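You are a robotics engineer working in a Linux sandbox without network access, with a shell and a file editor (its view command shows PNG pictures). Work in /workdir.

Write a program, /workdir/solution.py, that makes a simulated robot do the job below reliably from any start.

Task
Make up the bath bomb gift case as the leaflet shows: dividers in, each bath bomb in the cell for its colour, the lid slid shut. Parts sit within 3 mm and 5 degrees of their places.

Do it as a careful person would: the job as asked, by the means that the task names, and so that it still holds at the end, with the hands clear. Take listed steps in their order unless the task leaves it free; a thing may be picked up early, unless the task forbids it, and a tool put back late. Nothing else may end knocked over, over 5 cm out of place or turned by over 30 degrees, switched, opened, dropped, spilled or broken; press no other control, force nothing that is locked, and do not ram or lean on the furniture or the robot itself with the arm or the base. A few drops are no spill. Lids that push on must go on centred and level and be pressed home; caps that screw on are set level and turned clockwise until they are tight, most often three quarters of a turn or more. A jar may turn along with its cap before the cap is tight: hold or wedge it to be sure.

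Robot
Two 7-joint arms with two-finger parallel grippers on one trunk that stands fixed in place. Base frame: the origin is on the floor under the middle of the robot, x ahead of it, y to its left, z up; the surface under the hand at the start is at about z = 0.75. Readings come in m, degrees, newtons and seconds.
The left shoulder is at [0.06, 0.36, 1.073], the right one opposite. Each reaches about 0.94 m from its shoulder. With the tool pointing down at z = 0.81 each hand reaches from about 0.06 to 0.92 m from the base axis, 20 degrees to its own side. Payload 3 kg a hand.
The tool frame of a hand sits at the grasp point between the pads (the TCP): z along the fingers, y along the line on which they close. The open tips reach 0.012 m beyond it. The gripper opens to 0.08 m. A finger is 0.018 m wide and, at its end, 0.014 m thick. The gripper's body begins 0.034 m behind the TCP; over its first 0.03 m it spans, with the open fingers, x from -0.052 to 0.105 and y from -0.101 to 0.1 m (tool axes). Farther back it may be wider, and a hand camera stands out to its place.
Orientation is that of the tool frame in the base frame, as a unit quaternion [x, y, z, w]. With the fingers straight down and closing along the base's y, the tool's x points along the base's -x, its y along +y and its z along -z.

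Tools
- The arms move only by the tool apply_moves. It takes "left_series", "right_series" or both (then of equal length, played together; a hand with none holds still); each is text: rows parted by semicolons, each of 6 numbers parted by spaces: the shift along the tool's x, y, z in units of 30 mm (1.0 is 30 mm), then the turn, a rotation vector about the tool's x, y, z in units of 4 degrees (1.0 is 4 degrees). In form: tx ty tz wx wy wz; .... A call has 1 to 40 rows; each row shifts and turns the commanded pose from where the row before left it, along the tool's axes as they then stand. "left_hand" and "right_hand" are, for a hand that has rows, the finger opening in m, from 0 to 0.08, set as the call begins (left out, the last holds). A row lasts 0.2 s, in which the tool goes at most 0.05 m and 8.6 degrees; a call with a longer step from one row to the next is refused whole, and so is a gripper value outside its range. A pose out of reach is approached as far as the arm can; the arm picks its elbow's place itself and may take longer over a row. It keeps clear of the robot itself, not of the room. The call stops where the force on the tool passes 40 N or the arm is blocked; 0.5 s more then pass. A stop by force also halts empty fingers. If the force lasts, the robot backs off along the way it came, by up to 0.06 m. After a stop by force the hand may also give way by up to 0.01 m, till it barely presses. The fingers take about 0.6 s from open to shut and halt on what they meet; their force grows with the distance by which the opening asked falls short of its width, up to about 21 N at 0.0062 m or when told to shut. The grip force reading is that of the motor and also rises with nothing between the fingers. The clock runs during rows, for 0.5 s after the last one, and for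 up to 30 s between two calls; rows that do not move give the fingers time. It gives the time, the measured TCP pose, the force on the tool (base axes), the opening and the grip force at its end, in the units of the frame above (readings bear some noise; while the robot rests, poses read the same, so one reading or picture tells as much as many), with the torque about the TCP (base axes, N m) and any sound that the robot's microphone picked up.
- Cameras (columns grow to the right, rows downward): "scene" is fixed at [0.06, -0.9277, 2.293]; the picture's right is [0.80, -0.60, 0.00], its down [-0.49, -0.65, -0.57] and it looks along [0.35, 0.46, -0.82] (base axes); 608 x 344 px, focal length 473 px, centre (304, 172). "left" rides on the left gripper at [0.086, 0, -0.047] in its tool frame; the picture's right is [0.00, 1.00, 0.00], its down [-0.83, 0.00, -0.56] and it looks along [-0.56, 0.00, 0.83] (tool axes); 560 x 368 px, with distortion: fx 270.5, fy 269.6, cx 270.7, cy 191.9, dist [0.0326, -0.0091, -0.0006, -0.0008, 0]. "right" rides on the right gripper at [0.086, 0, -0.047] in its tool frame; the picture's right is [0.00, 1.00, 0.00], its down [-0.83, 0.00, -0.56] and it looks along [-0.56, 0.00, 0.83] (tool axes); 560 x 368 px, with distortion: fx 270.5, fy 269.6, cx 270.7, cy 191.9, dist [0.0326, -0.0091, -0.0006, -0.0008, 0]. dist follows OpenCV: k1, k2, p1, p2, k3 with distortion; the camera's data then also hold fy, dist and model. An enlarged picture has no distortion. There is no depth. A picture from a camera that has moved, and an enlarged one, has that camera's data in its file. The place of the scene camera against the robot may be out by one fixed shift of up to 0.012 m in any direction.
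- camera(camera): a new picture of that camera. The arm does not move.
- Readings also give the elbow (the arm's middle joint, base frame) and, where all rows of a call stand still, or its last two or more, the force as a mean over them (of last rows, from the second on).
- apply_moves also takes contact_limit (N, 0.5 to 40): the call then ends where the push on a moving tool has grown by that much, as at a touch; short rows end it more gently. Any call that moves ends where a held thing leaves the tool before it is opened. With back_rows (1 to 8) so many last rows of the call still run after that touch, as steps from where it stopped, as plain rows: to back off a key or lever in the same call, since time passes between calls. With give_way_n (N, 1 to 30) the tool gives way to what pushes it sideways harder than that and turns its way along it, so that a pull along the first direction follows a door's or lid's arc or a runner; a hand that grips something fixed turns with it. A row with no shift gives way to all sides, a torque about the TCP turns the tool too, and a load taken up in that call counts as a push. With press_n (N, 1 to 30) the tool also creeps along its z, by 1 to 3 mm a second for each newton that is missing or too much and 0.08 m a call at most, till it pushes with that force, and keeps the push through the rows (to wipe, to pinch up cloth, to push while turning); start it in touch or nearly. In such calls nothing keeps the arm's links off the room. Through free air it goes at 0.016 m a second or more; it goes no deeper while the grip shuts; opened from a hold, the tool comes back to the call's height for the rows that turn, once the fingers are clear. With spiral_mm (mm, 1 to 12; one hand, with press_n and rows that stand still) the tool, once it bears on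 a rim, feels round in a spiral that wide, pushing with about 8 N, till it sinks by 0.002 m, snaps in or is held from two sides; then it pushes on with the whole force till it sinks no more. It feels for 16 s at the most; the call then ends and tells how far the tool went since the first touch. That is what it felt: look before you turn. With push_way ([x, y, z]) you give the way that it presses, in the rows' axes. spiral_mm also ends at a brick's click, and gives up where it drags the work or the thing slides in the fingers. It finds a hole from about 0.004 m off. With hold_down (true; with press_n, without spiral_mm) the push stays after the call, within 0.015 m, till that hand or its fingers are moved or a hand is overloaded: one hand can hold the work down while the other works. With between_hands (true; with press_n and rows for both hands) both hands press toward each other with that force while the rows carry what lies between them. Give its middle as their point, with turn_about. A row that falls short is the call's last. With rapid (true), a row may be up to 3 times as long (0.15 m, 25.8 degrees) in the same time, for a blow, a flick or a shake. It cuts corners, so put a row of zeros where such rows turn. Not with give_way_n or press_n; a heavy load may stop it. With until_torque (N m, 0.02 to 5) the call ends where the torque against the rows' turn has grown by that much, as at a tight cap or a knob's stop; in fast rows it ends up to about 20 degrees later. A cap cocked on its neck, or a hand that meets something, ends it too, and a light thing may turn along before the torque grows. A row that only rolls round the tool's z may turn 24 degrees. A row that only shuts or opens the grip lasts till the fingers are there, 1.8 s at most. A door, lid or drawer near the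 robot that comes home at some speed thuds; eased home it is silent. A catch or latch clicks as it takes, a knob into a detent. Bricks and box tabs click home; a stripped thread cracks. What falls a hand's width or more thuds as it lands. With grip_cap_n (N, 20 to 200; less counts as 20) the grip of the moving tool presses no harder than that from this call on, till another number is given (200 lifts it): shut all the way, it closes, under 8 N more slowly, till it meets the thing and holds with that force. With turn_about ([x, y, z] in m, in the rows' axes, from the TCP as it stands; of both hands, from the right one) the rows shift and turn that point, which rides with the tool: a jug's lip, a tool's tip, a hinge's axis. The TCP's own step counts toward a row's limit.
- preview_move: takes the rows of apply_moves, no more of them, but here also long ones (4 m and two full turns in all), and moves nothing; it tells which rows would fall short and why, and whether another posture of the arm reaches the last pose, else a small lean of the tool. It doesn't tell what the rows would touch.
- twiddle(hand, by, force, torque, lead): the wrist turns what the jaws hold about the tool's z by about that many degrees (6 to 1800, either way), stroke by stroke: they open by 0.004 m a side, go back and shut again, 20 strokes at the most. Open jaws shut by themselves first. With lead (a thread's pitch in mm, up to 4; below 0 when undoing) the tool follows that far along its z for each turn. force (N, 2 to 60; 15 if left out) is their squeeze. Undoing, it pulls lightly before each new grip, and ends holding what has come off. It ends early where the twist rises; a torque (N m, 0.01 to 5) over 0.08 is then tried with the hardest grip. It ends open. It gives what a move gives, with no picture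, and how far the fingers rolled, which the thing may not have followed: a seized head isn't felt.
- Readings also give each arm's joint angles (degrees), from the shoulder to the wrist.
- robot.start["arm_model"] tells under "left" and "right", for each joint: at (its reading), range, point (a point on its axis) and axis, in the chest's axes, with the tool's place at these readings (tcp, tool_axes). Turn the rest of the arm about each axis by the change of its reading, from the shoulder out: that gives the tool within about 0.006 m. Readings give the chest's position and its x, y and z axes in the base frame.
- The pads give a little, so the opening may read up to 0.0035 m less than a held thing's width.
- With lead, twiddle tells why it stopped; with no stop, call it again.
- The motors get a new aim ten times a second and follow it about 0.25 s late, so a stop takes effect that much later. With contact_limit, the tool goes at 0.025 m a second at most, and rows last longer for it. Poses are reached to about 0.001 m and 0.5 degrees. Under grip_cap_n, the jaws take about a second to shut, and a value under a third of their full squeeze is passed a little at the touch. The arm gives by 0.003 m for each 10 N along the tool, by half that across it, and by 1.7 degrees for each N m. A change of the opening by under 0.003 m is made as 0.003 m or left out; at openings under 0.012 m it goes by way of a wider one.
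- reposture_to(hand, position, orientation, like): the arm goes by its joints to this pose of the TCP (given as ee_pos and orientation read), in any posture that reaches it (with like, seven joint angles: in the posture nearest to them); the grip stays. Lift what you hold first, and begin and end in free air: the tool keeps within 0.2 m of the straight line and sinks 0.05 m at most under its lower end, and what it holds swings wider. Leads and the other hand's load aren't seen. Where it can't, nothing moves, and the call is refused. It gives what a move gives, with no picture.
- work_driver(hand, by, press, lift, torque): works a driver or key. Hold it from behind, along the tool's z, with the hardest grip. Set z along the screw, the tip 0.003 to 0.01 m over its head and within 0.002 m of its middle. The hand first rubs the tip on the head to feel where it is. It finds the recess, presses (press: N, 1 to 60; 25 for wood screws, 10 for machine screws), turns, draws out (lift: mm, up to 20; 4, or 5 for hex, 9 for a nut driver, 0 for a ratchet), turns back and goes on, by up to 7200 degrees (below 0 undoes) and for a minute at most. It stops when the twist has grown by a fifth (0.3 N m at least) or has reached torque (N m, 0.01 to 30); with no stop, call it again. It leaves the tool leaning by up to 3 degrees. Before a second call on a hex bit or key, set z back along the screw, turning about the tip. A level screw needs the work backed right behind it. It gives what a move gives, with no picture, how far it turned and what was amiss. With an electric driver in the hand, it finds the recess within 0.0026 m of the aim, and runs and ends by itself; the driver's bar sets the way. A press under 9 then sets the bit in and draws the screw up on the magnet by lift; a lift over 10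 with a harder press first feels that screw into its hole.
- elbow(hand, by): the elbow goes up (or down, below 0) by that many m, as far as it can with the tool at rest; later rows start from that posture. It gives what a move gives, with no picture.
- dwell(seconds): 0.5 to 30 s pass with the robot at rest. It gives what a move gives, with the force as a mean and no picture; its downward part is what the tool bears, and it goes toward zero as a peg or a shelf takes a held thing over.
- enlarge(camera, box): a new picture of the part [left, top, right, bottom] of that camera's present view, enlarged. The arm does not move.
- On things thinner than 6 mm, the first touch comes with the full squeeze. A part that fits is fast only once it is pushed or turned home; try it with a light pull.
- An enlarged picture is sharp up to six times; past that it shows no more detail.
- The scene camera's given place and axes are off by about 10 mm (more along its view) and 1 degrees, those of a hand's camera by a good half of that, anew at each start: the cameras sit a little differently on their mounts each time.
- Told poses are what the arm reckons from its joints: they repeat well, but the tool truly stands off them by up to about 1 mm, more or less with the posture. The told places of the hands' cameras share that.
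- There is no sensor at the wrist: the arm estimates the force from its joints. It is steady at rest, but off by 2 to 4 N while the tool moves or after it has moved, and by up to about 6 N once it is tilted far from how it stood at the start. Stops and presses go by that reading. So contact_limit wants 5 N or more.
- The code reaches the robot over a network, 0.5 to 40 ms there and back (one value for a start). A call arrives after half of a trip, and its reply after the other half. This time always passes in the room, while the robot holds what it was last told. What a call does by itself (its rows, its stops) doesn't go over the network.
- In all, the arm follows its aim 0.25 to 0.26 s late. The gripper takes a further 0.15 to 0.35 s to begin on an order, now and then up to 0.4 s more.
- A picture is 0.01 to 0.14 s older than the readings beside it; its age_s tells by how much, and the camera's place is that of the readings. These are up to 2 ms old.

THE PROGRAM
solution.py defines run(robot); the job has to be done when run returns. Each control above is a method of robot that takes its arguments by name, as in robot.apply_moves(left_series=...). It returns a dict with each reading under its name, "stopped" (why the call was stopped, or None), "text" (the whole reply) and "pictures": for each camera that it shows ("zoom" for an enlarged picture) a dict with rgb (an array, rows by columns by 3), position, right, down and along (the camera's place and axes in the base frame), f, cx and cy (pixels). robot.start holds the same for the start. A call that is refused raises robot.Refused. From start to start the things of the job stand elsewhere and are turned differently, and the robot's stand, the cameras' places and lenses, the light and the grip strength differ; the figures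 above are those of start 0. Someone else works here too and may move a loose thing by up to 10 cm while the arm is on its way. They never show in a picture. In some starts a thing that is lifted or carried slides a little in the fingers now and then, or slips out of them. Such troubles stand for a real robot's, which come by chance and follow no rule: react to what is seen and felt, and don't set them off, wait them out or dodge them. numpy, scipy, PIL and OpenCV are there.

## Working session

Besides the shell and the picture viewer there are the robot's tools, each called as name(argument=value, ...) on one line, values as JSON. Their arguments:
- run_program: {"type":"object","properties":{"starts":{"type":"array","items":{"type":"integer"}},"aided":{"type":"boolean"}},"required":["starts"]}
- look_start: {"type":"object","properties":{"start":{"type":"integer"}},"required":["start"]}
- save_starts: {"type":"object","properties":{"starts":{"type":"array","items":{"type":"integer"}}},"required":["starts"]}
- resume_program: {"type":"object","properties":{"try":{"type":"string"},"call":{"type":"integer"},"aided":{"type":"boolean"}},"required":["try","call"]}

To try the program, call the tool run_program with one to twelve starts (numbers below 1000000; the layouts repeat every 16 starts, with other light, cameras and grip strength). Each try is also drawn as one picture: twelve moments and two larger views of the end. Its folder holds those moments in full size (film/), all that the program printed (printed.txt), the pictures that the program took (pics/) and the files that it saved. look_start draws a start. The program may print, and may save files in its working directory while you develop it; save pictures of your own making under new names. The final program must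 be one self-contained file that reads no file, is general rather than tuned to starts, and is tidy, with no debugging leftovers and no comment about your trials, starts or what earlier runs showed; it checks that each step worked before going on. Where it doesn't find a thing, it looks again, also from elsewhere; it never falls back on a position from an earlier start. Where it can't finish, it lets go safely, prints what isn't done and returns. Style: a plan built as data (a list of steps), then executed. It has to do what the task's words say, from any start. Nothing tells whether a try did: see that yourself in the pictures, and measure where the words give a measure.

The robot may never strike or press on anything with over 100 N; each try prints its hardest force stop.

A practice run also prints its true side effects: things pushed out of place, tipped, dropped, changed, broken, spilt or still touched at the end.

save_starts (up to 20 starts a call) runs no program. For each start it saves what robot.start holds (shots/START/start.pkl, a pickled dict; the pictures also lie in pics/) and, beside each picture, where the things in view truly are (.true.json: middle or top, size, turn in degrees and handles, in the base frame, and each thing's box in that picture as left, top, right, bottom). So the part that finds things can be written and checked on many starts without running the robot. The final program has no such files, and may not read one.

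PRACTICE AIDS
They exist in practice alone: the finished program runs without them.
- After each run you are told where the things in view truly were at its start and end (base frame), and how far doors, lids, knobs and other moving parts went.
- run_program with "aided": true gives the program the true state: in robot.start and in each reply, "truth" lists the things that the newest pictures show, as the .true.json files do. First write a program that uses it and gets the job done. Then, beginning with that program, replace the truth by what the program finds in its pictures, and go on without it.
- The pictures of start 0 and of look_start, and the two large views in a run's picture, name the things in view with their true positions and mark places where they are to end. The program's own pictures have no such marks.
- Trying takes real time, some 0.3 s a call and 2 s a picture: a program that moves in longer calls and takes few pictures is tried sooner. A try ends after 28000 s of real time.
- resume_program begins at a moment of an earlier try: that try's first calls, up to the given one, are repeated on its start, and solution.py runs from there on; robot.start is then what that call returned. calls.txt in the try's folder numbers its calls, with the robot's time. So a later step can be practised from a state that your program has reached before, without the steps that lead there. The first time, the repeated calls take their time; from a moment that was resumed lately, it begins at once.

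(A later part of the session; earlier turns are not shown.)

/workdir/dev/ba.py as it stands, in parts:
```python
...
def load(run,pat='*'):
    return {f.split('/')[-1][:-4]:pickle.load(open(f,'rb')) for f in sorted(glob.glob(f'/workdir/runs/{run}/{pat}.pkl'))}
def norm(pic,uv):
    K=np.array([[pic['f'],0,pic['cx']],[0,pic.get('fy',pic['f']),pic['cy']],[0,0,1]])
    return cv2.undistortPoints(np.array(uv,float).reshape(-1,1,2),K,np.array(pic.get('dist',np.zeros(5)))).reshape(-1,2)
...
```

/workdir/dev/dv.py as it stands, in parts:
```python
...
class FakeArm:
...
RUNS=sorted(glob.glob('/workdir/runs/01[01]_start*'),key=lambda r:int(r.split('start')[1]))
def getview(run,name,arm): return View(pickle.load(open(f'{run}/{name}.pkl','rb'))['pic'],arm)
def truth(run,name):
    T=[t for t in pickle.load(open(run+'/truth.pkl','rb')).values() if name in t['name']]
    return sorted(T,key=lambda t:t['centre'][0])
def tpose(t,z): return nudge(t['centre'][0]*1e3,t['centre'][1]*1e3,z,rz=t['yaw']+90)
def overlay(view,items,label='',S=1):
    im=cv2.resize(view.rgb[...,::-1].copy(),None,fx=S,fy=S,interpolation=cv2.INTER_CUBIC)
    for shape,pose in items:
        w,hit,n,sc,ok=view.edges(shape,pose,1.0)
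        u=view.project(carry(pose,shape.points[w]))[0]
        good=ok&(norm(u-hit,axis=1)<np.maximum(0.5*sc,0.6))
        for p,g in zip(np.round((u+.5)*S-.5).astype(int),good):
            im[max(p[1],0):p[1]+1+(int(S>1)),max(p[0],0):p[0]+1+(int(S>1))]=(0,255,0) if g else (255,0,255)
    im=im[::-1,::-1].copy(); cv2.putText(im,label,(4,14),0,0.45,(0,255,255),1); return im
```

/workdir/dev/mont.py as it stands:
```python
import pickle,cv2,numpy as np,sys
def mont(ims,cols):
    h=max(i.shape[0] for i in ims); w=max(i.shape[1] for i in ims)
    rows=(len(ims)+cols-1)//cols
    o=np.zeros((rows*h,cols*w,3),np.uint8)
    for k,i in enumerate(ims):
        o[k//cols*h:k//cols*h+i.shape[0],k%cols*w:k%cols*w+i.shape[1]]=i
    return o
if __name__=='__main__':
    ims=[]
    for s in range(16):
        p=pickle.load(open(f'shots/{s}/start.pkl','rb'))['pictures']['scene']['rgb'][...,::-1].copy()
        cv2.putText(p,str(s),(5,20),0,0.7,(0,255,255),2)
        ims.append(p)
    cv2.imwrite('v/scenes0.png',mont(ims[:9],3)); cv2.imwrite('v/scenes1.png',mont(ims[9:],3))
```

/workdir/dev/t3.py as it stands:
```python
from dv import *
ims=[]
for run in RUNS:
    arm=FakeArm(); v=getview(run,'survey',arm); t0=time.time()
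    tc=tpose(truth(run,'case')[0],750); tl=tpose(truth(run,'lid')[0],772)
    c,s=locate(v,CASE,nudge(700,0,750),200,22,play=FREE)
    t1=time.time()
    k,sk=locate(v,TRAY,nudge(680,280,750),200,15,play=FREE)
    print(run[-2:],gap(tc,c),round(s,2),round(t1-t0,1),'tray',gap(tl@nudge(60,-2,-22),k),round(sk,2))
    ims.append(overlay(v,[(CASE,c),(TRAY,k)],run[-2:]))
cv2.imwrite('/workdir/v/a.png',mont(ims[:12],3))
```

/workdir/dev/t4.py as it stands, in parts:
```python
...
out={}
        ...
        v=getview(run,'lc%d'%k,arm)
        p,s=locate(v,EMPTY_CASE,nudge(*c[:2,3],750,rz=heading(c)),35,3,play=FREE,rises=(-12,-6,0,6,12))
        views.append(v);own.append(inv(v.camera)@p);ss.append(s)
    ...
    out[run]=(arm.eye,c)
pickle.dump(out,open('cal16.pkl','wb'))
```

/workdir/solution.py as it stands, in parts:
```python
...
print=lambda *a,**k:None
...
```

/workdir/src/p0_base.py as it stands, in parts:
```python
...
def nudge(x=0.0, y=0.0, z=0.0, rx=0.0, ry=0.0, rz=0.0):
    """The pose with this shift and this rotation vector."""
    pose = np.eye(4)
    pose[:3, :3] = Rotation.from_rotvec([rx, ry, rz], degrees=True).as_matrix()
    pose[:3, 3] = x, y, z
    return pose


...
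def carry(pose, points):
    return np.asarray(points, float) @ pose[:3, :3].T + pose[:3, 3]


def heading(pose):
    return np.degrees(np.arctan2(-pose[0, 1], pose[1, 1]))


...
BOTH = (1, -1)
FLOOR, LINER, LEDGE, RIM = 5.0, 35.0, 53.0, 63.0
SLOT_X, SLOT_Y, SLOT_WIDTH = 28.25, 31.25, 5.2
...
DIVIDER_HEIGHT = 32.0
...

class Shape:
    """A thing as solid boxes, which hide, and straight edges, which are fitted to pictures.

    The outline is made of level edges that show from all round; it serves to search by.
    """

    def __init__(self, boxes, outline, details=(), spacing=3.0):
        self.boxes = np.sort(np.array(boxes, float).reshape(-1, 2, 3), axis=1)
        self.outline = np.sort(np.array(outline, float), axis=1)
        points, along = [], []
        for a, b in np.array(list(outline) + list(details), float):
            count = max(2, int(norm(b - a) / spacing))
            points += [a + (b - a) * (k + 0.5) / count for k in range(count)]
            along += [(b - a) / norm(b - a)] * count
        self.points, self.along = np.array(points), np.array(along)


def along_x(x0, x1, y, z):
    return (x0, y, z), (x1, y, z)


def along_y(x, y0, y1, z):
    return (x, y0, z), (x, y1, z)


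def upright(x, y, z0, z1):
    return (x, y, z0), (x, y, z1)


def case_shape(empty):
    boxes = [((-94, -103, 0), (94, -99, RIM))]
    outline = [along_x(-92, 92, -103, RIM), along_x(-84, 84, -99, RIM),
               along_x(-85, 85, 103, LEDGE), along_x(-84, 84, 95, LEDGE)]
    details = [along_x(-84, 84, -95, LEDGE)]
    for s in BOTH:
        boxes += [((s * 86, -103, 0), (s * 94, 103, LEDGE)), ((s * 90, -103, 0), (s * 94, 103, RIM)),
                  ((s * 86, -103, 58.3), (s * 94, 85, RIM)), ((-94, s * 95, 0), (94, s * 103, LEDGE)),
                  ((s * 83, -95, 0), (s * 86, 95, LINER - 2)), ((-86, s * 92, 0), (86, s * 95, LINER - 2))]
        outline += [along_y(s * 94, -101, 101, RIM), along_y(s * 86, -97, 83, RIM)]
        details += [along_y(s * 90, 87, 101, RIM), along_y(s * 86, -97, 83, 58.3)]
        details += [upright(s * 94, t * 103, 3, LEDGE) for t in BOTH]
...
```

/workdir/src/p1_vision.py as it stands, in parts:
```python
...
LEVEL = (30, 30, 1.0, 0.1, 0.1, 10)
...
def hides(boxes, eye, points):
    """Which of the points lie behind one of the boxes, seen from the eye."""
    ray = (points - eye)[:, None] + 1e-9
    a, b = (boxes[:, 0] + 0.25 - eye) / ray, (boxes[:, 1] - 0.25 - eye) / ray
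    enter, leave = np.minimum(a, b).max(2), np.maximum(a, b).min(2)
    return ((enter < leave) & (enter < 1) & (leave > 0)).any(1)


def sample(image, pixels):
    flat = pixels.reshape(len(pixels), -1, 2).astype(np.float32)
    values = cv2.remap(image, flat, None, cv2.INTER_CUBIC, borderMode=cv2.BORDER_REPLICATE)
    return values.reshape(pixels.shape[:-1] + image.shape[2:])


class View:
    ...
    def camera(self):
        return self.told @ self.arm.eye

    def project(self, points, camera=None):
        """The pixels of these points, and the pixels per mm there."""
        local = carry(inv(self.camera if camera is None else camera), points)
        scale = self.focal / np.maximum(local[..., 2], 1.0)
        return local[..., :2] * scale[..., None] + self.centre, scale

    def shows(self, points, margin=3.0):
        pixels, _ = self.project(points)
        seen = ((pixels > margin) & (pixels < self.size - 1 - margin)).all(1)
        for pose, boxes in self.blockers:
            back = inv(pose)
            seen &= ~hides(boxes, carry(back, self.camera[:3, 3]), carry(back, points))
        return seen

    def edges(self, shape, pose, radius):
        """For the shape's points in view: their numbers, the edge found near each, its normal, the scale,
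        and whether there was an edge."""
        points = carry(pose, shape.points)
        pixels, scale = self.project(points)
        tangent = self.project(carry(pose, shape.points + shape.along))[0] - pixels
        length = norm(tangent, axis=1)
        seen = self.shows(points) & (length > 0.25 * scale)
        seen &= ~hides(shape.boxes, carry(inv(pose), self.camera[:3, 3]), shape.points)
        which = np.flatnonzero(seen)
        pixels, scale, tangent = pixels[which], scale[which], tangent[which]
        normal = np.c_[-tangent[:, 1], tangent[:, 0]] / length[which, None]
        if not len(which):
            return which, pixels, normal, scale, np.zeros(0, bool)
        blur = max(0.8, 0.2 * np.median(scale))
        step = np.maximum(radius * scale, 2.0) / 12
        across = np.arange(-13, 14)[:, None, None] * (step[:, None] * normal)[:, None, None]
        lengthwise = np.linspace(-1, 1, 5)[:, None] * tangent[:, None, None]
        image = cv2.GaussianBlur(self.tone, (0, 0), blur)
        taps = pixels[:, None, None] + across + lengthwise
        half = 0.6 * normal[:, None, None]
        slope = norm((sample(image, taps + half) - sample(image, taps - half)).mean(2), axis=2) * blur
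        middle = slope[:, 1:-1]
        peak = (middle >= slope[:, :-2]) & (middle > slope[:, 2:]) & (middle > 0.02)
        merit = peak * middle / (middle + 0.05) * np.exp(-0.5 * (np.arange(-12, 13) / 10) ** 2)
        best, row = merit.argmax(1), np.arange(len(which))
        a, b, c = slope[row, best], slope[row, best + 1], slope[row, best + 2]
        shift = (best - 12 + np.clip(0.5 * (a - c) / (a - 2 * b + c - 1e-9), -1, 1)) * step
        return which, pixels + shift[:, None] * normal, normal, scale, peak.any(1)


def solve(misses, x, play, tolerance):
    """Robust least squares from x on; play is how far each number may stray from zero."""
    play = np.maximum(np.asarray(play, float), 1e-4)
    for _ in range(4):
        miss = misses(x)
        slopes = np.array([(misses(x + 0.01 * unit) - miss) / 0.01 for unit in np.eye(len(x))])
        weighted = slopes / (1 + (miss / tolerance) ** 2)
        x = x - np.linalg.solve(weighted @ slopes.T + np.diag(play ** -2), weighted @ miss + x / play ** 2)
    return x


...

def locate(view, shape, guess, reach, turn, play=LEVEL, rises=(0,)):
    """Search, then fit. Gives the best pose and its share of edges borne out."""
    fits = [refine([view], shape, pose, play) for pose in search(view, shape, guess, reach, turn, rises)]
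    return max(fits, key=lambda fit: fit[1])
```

View /workdir/v/a.png

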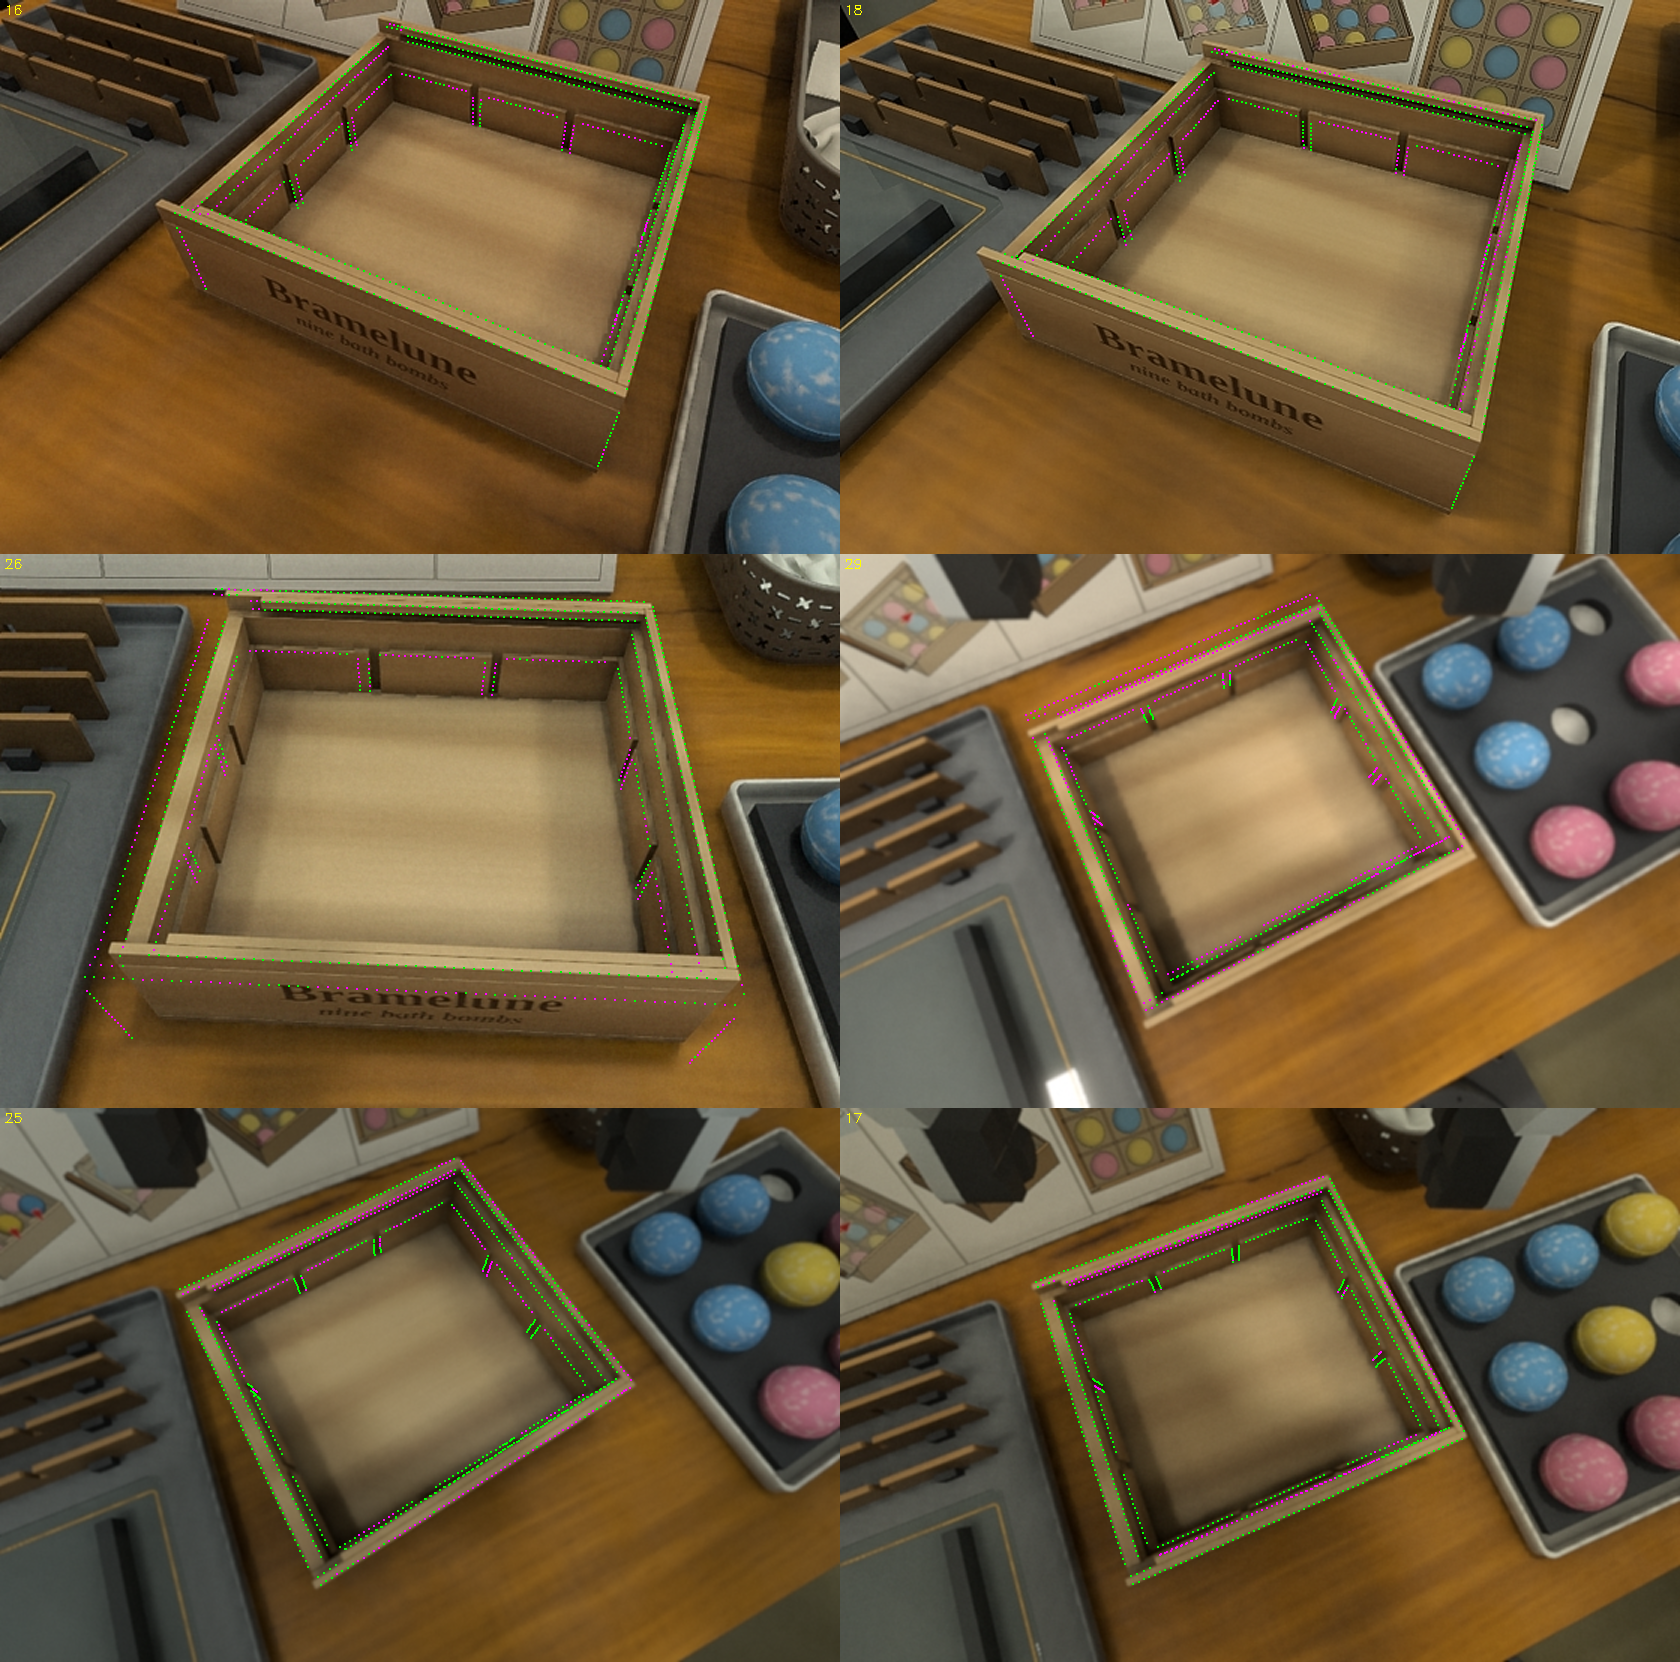

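```bash
cd /workdir && python3 - <<'E'
s=open('src/p0_base.py').read()
i=s.index('class Shape:')
s=s[:i]+'''class Shape:
    """A thing as solid boxes, which hide, and straight edges, which are fitted to pictures.

    An edge is its two ends and the way to its lighter side, if that is known; the tint is the mix of
    colours in which that side is lighter. The outline, made of level edges, serves to search by.
    """

    def __init__(self, boxes, outline, details, tint):
        self.boxes = np.sort(np.array(boxes, float), axis=1)
        self.outline = np.array(outline, float)
        self.tint = np.array(tint, np.float32)
        samples = []
        for a, b, lit in np.array(outline + details, float):
            count = max(2, int(norm(b - a) / 3.5))
            samples += [(a + (b - a) * (k + 0.5) / count, (b - a) / count, lit) for k in range(count)]
        self.points, self.along, self.lit = np.array(samples).transpose(1, 0, 2)


def along_x(x0, x1, y, z, lit=0):
    return (x0, y, z), (x1, y, z), (0, lit, 0)


def along_y(x, y0, y1, z, lit=0):
    return (x, y0, z), (x, y1, z), (lit, 0, 0)


def upright(x, y, z0, z1, lit=(0, 0, 0)):
    return (x, y, z0), (x, y, z1), lit


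def case_shape(empty):
    boxes = [((-94, -103, 0), (94, -99, RIM))]
    outline = [along_x(-92, 92, -103, RIM, 1), along_x(-84, 84, -99, RIM, -1),
               along_x(-85, 85, 103, LEDGE, -1), along_x(-84, 84, 95, LEDGE, 1)]
    details = [along_x(-84, 84, -95, LEDGE, -1)]
    for s in BOTH:
        boxes += [((s * 86, -103, 0), (s * 94, 103, LEDGE)), ((s * 90, -103, 0), (s * 94, 103, RIM)),
                  ((s * 86, -103, 58.3), (s * 94, 85, RIM)), ((-94, s * 95, 0), (94, s * 103, LEDGE)),
                  ((s * 83, -95, 0), (s * 86, 95, LINER - 2)), ((-86, s * 92, 0), (86, s * 95, LINER - 2))]
        outline += [along_y(s * 94, -101, 101, RIM, -s), along_y(s * 86, -97, 83, RIM, s)]
        details += [along_y(s * 90, 87, 101, RIM, s)]
        details += [upright(s * 94, t * 103, 3, LEDGE) for t in BOTH]
        if empty:
            for a, b in ((-80, -34), (-22, 22), (34, 80)):
                details += [along_x(a, b, s * 92, LINER - 0.3, s), along_y(s * 83, a * 1.1, b * 1.1, LINER - 0.3, s)]
            for t in BOTH:
                for u in BOTH:
                    details += [upright(s * 83, t * SLOT_Y + u * SLOT_WIDTH / 2, 8, LINER - 2, (0, u, 0)),
                                upright(t * SLOT_X + u * SLOT_WIDTH / 2, s * 92, 8, LINER - 2, (u, 0, 0))]
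    return Shape(boxes, outline, details, PALE)


def divider_shape(half, notches_up):
    """A divider that stands along Y, with its origin in the middle of its top."""
    runs = ((2 - half, -36), (-26.5, 26.5), (36, half - 2)) if notches_up else ((2 - half, half - 2),)
    outline = [along_y(s * 2, a, b, 0, -s) for s in BOTH for a, b in runs]
    details = [along_x(-1.5, 1.5, s * (half - 0.5), -0.5, -s) for s in BOTH]
    details += [upright(s * 2, t * half, 2 - DIVIDER_HEIGHT, -2) for s in BOTH for t in BOTH]
    shape = Shape([((-2, -half, -DIVIDER_HEIGHT), (2, half, 0))], outline, details, WARM)
    shape.half = half
    return shape


def lid_shape():
    """The lid, with its origin in the middle of the plate's underside; the plate itself is clear."""
    outline = [along_x(-82, 82, 94.5 + s * 6, 20, -s) for s in BOTH]
    outline += [along_y(s * 84, 89.5, 99.5, 20, -s) for s in BOTH]
    outline += [along_y(s * 80 + t * 0.65, -93, 84, 4, -t) for s in BOTH for t in BOTH]
    outline += [along_x(-76, 76, -97.1 + t * 0.65, 4, -t) for t in BOTH]
    details = [upright(s * 84, y, 6, 18) for s in BOTH for y in (88.5, 100.5)]
    return Shape([((-84, 88.5, 4), (84, 100.5, 20))], outline, details, WARM)


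def tray_shape():
    outline = [along_y(s * 160, -112, 112, 22, s) for s in BOTH]
    outline += [along_x(-147, 147, s * 125, 22, s) for s in BOTH]
    return Shape([((-160, -125, 0), (160, 125, 4))], outline, [], (1, 0, -1))


PALE, WARM = (0.1, 0.4, 0.5), (1, 0, -0.3)
EMPTY_CASE, CASE = case_shape(True), case_shape(False)
LONG, SHORT = divider_shape(94.3, True), divider_shape(85.3, False)
LID, TRAY = lid_shape(), tray_shape()

'''
open('src/p0_base.py','w').write(s)
s=open('src/p1_vision.py').read()
i=s.index('    def edges(self');j=s.index('def solve(')
s=s[:i]+'''    def edges(self, shape, pose, radius):
        """For the shape's points in view: their numbers, the edge found near each, its normal, the pixels
        per mm, and how far that edge is to be trusted (0 to 1)."""
        points = carry(pose, shape.points)
        pixels, scale = self.project(points)
        tangent = self.project(carry(pose, shape.points + shape.along))[0] - pixels
        lit = self.project(carry(pose, shape.points + shape.lit))[0] - pixels
        seen = self.shows(points) & (norm(tangent, axis=1) > 0.25 * scale * norm(shape.along, axis=1))
        seen &= ~hides(shape.boxes, carry(inv(pose), self.camera[:3, 3]), shape.points)
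        which = np.flatnonzero(seen)
        pixels, scale, tangent, lit = pixels[which], scale[which], tangent[which], lit[which]
        normal = np.c_[-tangent[:, 1], tangent[:, 0]] / norm(tangent, axis=1)[:, None]
        if not len(which):
            return which, pixels, normal, scale, np.zeros(0)
        blur = max(0.8, 0.2 * np.median(scale))
        image = cv2.GaussianBlur(self.tone, (0, 0), blur)
        step = np.maximum(radius * scale, 2.0) / 12
        across = np.arange(-13, 14)[:, None, None] * (step[:, None] * normal)[:, None, None]
        taps = pixels[:, None, None] + across + np.linspace(-0.5, 0.5, 7)[:, None] * tangent[:, None, None]
        half = 0.6 * normal[:, None, None]
        rise = (sample(image, taps + half) - sample(image, taps - half)).mean(2)
        slope = norm(rise, axis=2)
        grain = np.percentile(norm(image[::4, 1::4] - image[::4, :-1:4], axis=2), 30)
        trust = slope ** 2 / (slope ** 2 + (2 * grain + 0.015 / blur) ** 2)
        trust *= np.where((rise @ shape.tint) * (lit * normal).sum(1)[:, None] < 0, 0.4, 1.0)
        trust = trust[:, 1:-1] * (slope[:, 1:-1] >= slope[:, :-2]) * (slope[:, 1:-1] > slope[:, 2:])
        best, row = (trust * np.exp(-0.5 * (np.arange(-12, 13) / 12) ** 2)).argmax(1), np.arange(len(which))
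        a, b, c = slope[row, best], slope[row, best + 1], slope[row, best + 2]
        shift = (best - 12 + np.clip(0.5 * (a - c) / (a - 2 * b + c - 1e-9), -1, 1)) * step
        return which, pixels + shift[:, None] * normal, normal, scale, trust[row, best]


def solve(misses, x, play, tolerance, trust=1.0):
    """Robust least squares from x on; play is how far each number may stray from zero."""
    play = np.maximum(np.asarray(play, float), 1e-4)
    slopes = np.array([(misses(x + 0.01 * unit) - misses(x)) / 0.01 for unit in np.eye(len(x))])
    for _ in range(5):
        miss = misses(x)
        weighted = slopes * trust / (1 + (miss / tolerance) ** 2)
        x = x - np.linalg.solve(weighted @ slopes.T + np.diag(play ** -2), weighted @ miss + x / play ** 2)
    return x


def refine(views, shape, pose, play=LEVEL, radii=(2.5, 1.5, 1.0), eye_play=()):
    """Fit the shape's edges to the views. Gives the pose and the share of its edges that is borne out.

    With eye_play the place of the camera on its mount is fitted too.
    """
    arm = views[0].arm
    first_eye, x = arm.eye, np.zeros(6 + len(eye_play))
    for radius in radii:
        found = [view.edges(shape, pose @ nudge(*x[:6]), radius) for view in views]
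        scales, trust = (np.concatenate([each[k] for each in found]) for k in (3, 4))
        if trust.sum() < 3:
            return pose, 0.0

        def misses(x):
            points, eye = carry(pose @ nudge(*x[:6]), shape.points), first_eye @ nudge(*x[6:])
            return np.concatenate([((view.project(points[which], view.told @ eye)[0] - hit) * normal).sum(1) / scale
                                   for view, (which, hit, normal, scale, _) in zip(views, found)])

        x = solve(misses, x, play + eye_play, radius / 4, trust)
        arm.eye = first_eye @ nudge(*x[6:])
    return pose @ nudge(*x[:6]), np.mean(trust * (abs(misses(x)) < np.maximum(0.6, 0.8 / scales)))


def search(view, shape, guess, reach, turn, rises=(0,), count=4):
    """The level poses near the guess at which the shape's outline best lies on the picture's edges."""
    cell = 1.0 if reach < 25 else 1.5
    span = int(reach / cell)
    rim = np.ceil(abs(shape.outline[:, :2, :2]).max((0, 1)) / cell).astype(int) + 10
    size = 2 * (span + rim) + 1
    lens = np.c_[np.eye(3)[:, :2] * view.focal, np.r_[view.centre, 1], np.zeros(3)] @ inv(view.camera)
    scale = view.project(guess[:3, 3])[1]
    image = cv2.GaussianBlur(view.tone @ shape.tint, (0, 0), max(0.5, 0.4 * scale * cell))
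    peaks = []
    for rise in rises:
        for yaw in np.linspace(-turn, turn, 2 * int(np.ceil(turn)) + 1):
            base = nudge(*guess[:2, 3], guess[2, 3] + rise, rz=heading(guess) + yaw)
            score = np.zeros((2 * span + 1, 2 * span + 1), np.float32)
            for z in np.unique(shape.outline[:, 0, 2]):
                grid = np.array([[cell, 0, -cell * (size[0] // 2)], [0, cell, -cell * (size[1] // 2)],
                                 [0, 0, z], [0, 0, 1]])
                flat = cv2.warpPerspective(image, lens @ base @ grid, tuple(size), borderMode=cv2.BORDER_REPLICATE,
                                           flags=cv2.INTER_LINEAR | cv2.WARP_INVERSE_MAP)
                slopes = (cv2.blur(cv2.Sobel(flat, cv2.CV_32F, 0, 1, ksize=1), (7, 1)),
                          cv2.blur(cv2.Sobel(flat, cv2.CV_32F, 1, 0, ksize=1), (1, 7)))
                slopes = [slope / (abs(slope) + 0.2) for slope in slopes]
                for a, b, lit in shape.outline[shape.outline[:, 0, 2] == z]:
                    axis = int(a[0] == b[0])
                    length = int((b[axis] - a[axis]) / cell) | 1
                    col, row = np.round((a + b)[:2] / 2 / cell).astype(int) + rim
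                    summed = cv2.blur(slopes[axis], (1, length) if axis else (length, 1))
                    score += lit.sum() * length * summed[row:row + 2 * span + 1, col:col + 2 * span + 1]
            for _ in range(count):
                _, top, _, (col, row) = cv2.minMaxLoc(score)
                peaks.append((top, base @ nudge((col - span) * cell, (row - span) * cell)))
                cv2.circle(score, (col, row), 3, -1e6, -1)
    best = []
    for _, pose in sorted(peaks, key=lambda peak: -peak[0]):
        if len(best) < count and all(norm(other[:3, 3] - pose[:3, 3]) > 2.9 for other in best):
            best.append(pose)
    return best


'''+s[s.index('def locate('):]
open('src/p1_vision.py','w').write(s)
s=open('dev/dv.py').read().replace('good=ok&(','good=(ok>0.5)&(').replace('np.maximum(0.5*sc,0.6)','np.maximum(0.6*sc,0.8)')
open('dev/dv.py','w').write(s)
E
cd dev; sed -i 's/rises=(-12,-6,0,6,12)/rises=range(-12,13,3)/' t4.py; python3 t4.py; sed -i 's/k,sk=locate(v,TRAY,nudge(680,280,750),200,15,play=FREE)/k,sk=locate(v,LID,nudge(620,280,772),200,15,play=FREE);kk,skk=locate(v,TRAY,nudge(680,280,750),200,15,play=FREE)/; s/gap(tl@nudge(60,-2,-22),k),round(sk,2)/gap(tl,k),round(sk,2),gap(tl@nudge(60,-2,-22),kk)[[0,1,5]],round(skk,2)/' t3.py; python3 t3.py
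```

```text
16 [0.96 0.93 0.92 0.92] 0.4 case [ 0.37 -0.72  0.6  -0.28] eye [ 0.61 -5.02  3.75  0.16 -0.69 -0.07] 0.93 per [0.14 0.07 0.21 0.01] 1.4
17 [0.93 0.85 0.81 0.87] 0.4 case [-0.42  0.27 -0.2   0.48] eye [-5.27  4.23 -2.89 -0.54  0.43 -0.99] 0.87 per [0.12 0.19 0.2  0.03] 1.4
18 [0.92 0.9  0.87 0.86] 0.6 case [0.36 0.06 0.71 0.28] eye [-5.08  4.95 12.27 -0.43 -0.28  0.21] 0.88 per [0.18 0.14 0.28 0.04] 1.4
19 [0.94 0.9  0.85 0.89] 0.5 case [ 0.02  0.04  0.03 -0.32] eye [-2.52  5.1  -2.35  0.47 -0.27  0.01] 0.89 per [0.24 0.13 0.35 0.03] 1.4
20 [0.92 0.91 0.92 0.91] 0.4 case [ 0.28 -0.98 -0.73  0.31] eye [ 2.38 -0.84  2.96 -0.01  0.11 -0.09] 0.91 per [0.14 0.16 0.25 0.04] 1.4
21 [0.94 0.93 0.91 0.87] 0.3 case [ 0.88  0.33 -0.74  0.26] eye [-0.25 -1.32  1.44  0.3  -0.22 -0.95] 0.91 per [0.13 0.14 0.03 0.03] 1.4
22 [0.95 0.89 0.84 0.91] 0.5 case [ 0.89  0.9   0.58 -0.74] eye [-0.47  3.28 -2.04  0.51 -0.45  0.17] 0.88 per [0.4  0.28 0.36 0.08] 1.4
23 [0.9  0.9  0.89 0.86] 0.4 case [-0.03  0.37  0.79  0.25] eye [ 1.99  1.99 -9.69  0.44 -0.36  0.32] 0.88 per [0.22 0.12 0.21 0.02] 1.4
24 [0.9  0.92 0.92 0.9 ] 0.3 case [-0.61  0.26 -0.01  0.18] eye [-0.41 -0.08  1.18  0.17 -0.06 -0.3 ] 0.91 per [0.11 0.06 0.25 0.02] 1.4
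25 [0.87 0.79 0.78 0.76] 0.8 case [-0.53  0.22 -0.3  -0.91] eye [ 2.16  4.45 -2.46 -0.17 -0.6   0.09] 0.8 per [0.15 0.09 0.23 0.04] 1.4
26 [0.97 0.9  0.9  0.87] 0.4 case [ 0.06  0.31 -1.56 -0.52] eye [ 6.93 -2.49  1.34  0.4  -0.41 -0.05] 0.91 per [0.12 0.23 0.22 0.03] 1.5
27 [0.94 0.91 0.89 0.87] 0.4 case [-0.65 -0.22 -0.17  0.32] eye [ 4.02 -1.61  2.91  0.66  0.09  0.11] 0.9 per [0.03 0.05 0.06 0.02] 1.5
28 [0.95 0.89 0.85 0.89] 0.3 case [ 0.35  0.4   0.14 -0.85] eye [ 3.15  2.37 -0.53  0.01 -0.04  0.53] 0.89 per [0.04 0.11 0.16 0.03] 1.5
29 [0.82 0.72 0.63 0.81] 0.9 case [-0.14  0.38  0.15 -1.  ] eye [-0.22 -1.92 -0.77 -0.48 -0.08  0.9 ] 0.73 per [0.15 0.14 0.33 0.06] 1.5
30 [0.88 0.9  0.89 0.85] 0.4 case [ 0.19  1.04  1.38 -0.3 ] eye [-3.61  3.33  4.18  0.41 -0.25  0.35] 0.88 per [0.15 0.17 0.35 0.05] 1.5
31 [0.94 0.93 0.93 0.91] 0.5 case [ 1.05  0.92  0.01 -0.23] eye [ 2.14 -5.33  5.78 -0.71  0.22  0.06] 0.93 per [0.15 0.28 0.33 0.02] 1.5
16 [ 5.9   2.29  1.72 -0.02  0.24 -0.23] 0.84 0.3 tray [5.4  3.7  3.67 0.96 0.93 0.48] 0.57 [10.35  1.48  0.05] 0.86
17 [-6.3   3.21 -6.98  0.39  0.12 -0.41] 0.87 0.3 tray [-3.7  -3.08  0.    0.51  0.62 -0.35] 0.47 [-8.62  0.19 -0.82] 0.86
18 [-12.07   8.57   4.6    0.15   0.32   0.6 ] 0.8 0.3 tray [-12.06   8.09   3.14   0.9    0.89   0.64] 0.64 [-8.53 12.15 -0.07] 0.96
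19 [ 0.27  4.57 -2.49  0.27 -0.51 -0.13] 0.92 0.3 tray [ 1.57  3.65 -2.17 -0.02 -1.29 -0.12] 0.59 [ 0.96  3.37 -0.08] 0.95
20 [ 0.19 -3.49  2.25 -0.14  0.02  0.16] 0.79 0.3 tray [-0.81 -4.61  1.2  -0.29 -0.07 -0.26] 0.57 [-3.21 -8.92  0.04] 0.95
21 [ 0.83  0.76  0.78 -0.01  0.45 -0.67] 0.85 0.3 tray [ 7.32  3.04  1.59  1.4   0.27 -0.75] 0.59 [ 1.99  1.45 -1.17] 0.9
22 [ 3.1   4.99 -1.68  0.43 -0.69 -0.31] 0.85 0.3 tray [44.3   4.86 -2.94  2.21  0.09  1.19] 0.42 [ 3.42  3.97 -0.02] 0.93
23 [ 7.58 -0.58 -6.66 -0.05 -0.41  0.71] 0.85 0.3 tray [ 4.44 -3.57 -2.12  0.19 -0.48  0.24] 0.61 [ 2.28 -0.97 -0.1 ] 0.89
24 [-0.37  1.44 -0.47 -0.19  0.49 -0.27] 0.81 0.3 tray [0.34 0.69 3.59 0.94 0.08 0.37] 0.58 [-9.59  0.81 -0.32] 0.81
25 [-5.24  2.97 -6.12  0.23  0.53 -0.53] 0.68 0.3 tray [-5.73 -2.04  0.38 -1.3  -1.01 -1.13] 0.49 [-5.79 -1.14 -0.38] 0.68
26 [ 4.28 -2.78  2.52  0.54 -0.68 -0.25] 0.87 0.3 tray [13.55 -5.31  4.64  0.29 -0.39  0.07] 0.52 [-49.61  -4.82   0.07] 0.87
27 [ 3.26 -5.57  5.53 -0.19 -0.62  0.36] 0.91 0.3 tray [ 4.54 -4.45  1.21  0.3  -0.39 -0.01] 0.55 [ 5.01 -4.06 -0.01] 0.93
28 [-1.02 -3.5  -0.9  -0.36 -0.2  -0.35] 0.89 0.3 tray [ 1.1  -4.88 -2.86 -0.37 -0.21 -0.12] 0.55 [-4.55 -6.01 -0.34] 0.98
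29 [-0.53  0.66 -0.08  0.26 -0.04 -0.01] 0.73 0.3 tray [-3.14 34.56  4.98 -0.68  1.32  0.48] 0.47 [-2.13 -1.67  0.48] 0.88
30 [-1.16  4.79  2.84 -0.71  0.24 -0.27] 0.79 0.3 tray [-1.44  5.36  2.81  1.39  1.28  0.49] 0.53 [-3.09  4.77 -0.19] 0.98
31 [-3.15 -3.44  4.47 -0.38  0.74 -0.33] 0.86 0.3 tray [-1.87 -1.95  1.8   0.43  1.05  0.58] 0.69 [-3.38 -2.75  0.37] 0.94
```

```bash
cd /workdir/dev && cat > t6.py <<'E'
from dv import *
cal=pickle.load(open('cal16.pkl','rb'))
def ortho(v,pose,z,x0,x1,y0,y1,S):
    X,Y=np.meshgrid(np.arange(x1,x0,-1/S),np.arange(y1,y0,-1/S),indexing='ij')
    u=v.project(carry(pose,np.dstack([X,Y,np.full_like(X,z)])))[0].astype(np.float32)
    im=cv2.remap(v.rgb[...,::-1].copy(),u,None,cv2.INTER_CUBIC)
    for y in range(int(y0)//10*10,int(y1),10): c=int((y1-y)*S); cv2.line(im,(c,0),(c,8),(0,255,255)); cv2.putText(im,str(y),(c-10,20),0,.3,(0,255,255))
    for x in range(int(x0)//10*10,int(x1),10): r=int((x1-x)*S); cv2.line(im,(0,r),(8,r),(0,255,255)); cv2.putText(im,str(x),(10,r+3),0,.3,(0,255,255))
    return im
if __name__=='__main__':
  ims=[]
  for r in (0,4):
    run=RUNS[r];arm=FakeArm();arm.eye=cal[run][0]
    V=[getview(run,n,arm) for n in('lid','tray')]
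    tl=tpose(truth(run,'lid')[0],772)
    p,s=locate(V[0],LID,tl,15,3,(30,30,.3,.1,.1,10)); print(gap(tl,p),s)
    ims.append(np.clip(ortho(V[0],p,4,-110,110,-125,125,3.3)*1.4,0,255).astype(np.uint8)); ims.append(overlay(V[0],[(LID,p)],'',1.5))
  cv2.imwrite('/workdir/v/a.png',mont(ims,2))
E
cat mont.py; python3 t6.py
```

```text
import pickle,cv2,numpy as np,sys
def mont(ims,cols):
    h=max(i.shape[0] for i in ims); w=max(i.shape[1] for i in ims)
    rows=(len(ims)+cols-1)//cols
    o=np.zeros((rows*h,cols*w,3),np.uint8)
    for k,i in enumerate(ims):
        o[k//cols*h:k//cols*h+i.shape[0],k%cols*w:k%cols*w+i.shape[1]]=i
    return o
if __name__=='__main__':
    ims=[]
    for s in range(16):
        p=pickle.load(open(f'shots/{s}/start.pkl','rb'))['pictures']['scene']['rgb'][...,::-1].copy()
        cv2.putText(p,str(s),(5,20),0,0.7,(0,255,255),2)
        ims.append(p)
    cv2.imwrite('v/scenes0.png',mont(ims[:9],3)); cv2.imwrite('v/scenes1.png',mont(ims[9:],3))
[ 0.81 -1.65  0.08 -0.01  0.02 -0.15] 0.9568925
[ 0.25 -1.69 -0.85  0.03  0.06 -0.02] 0.9272496
```

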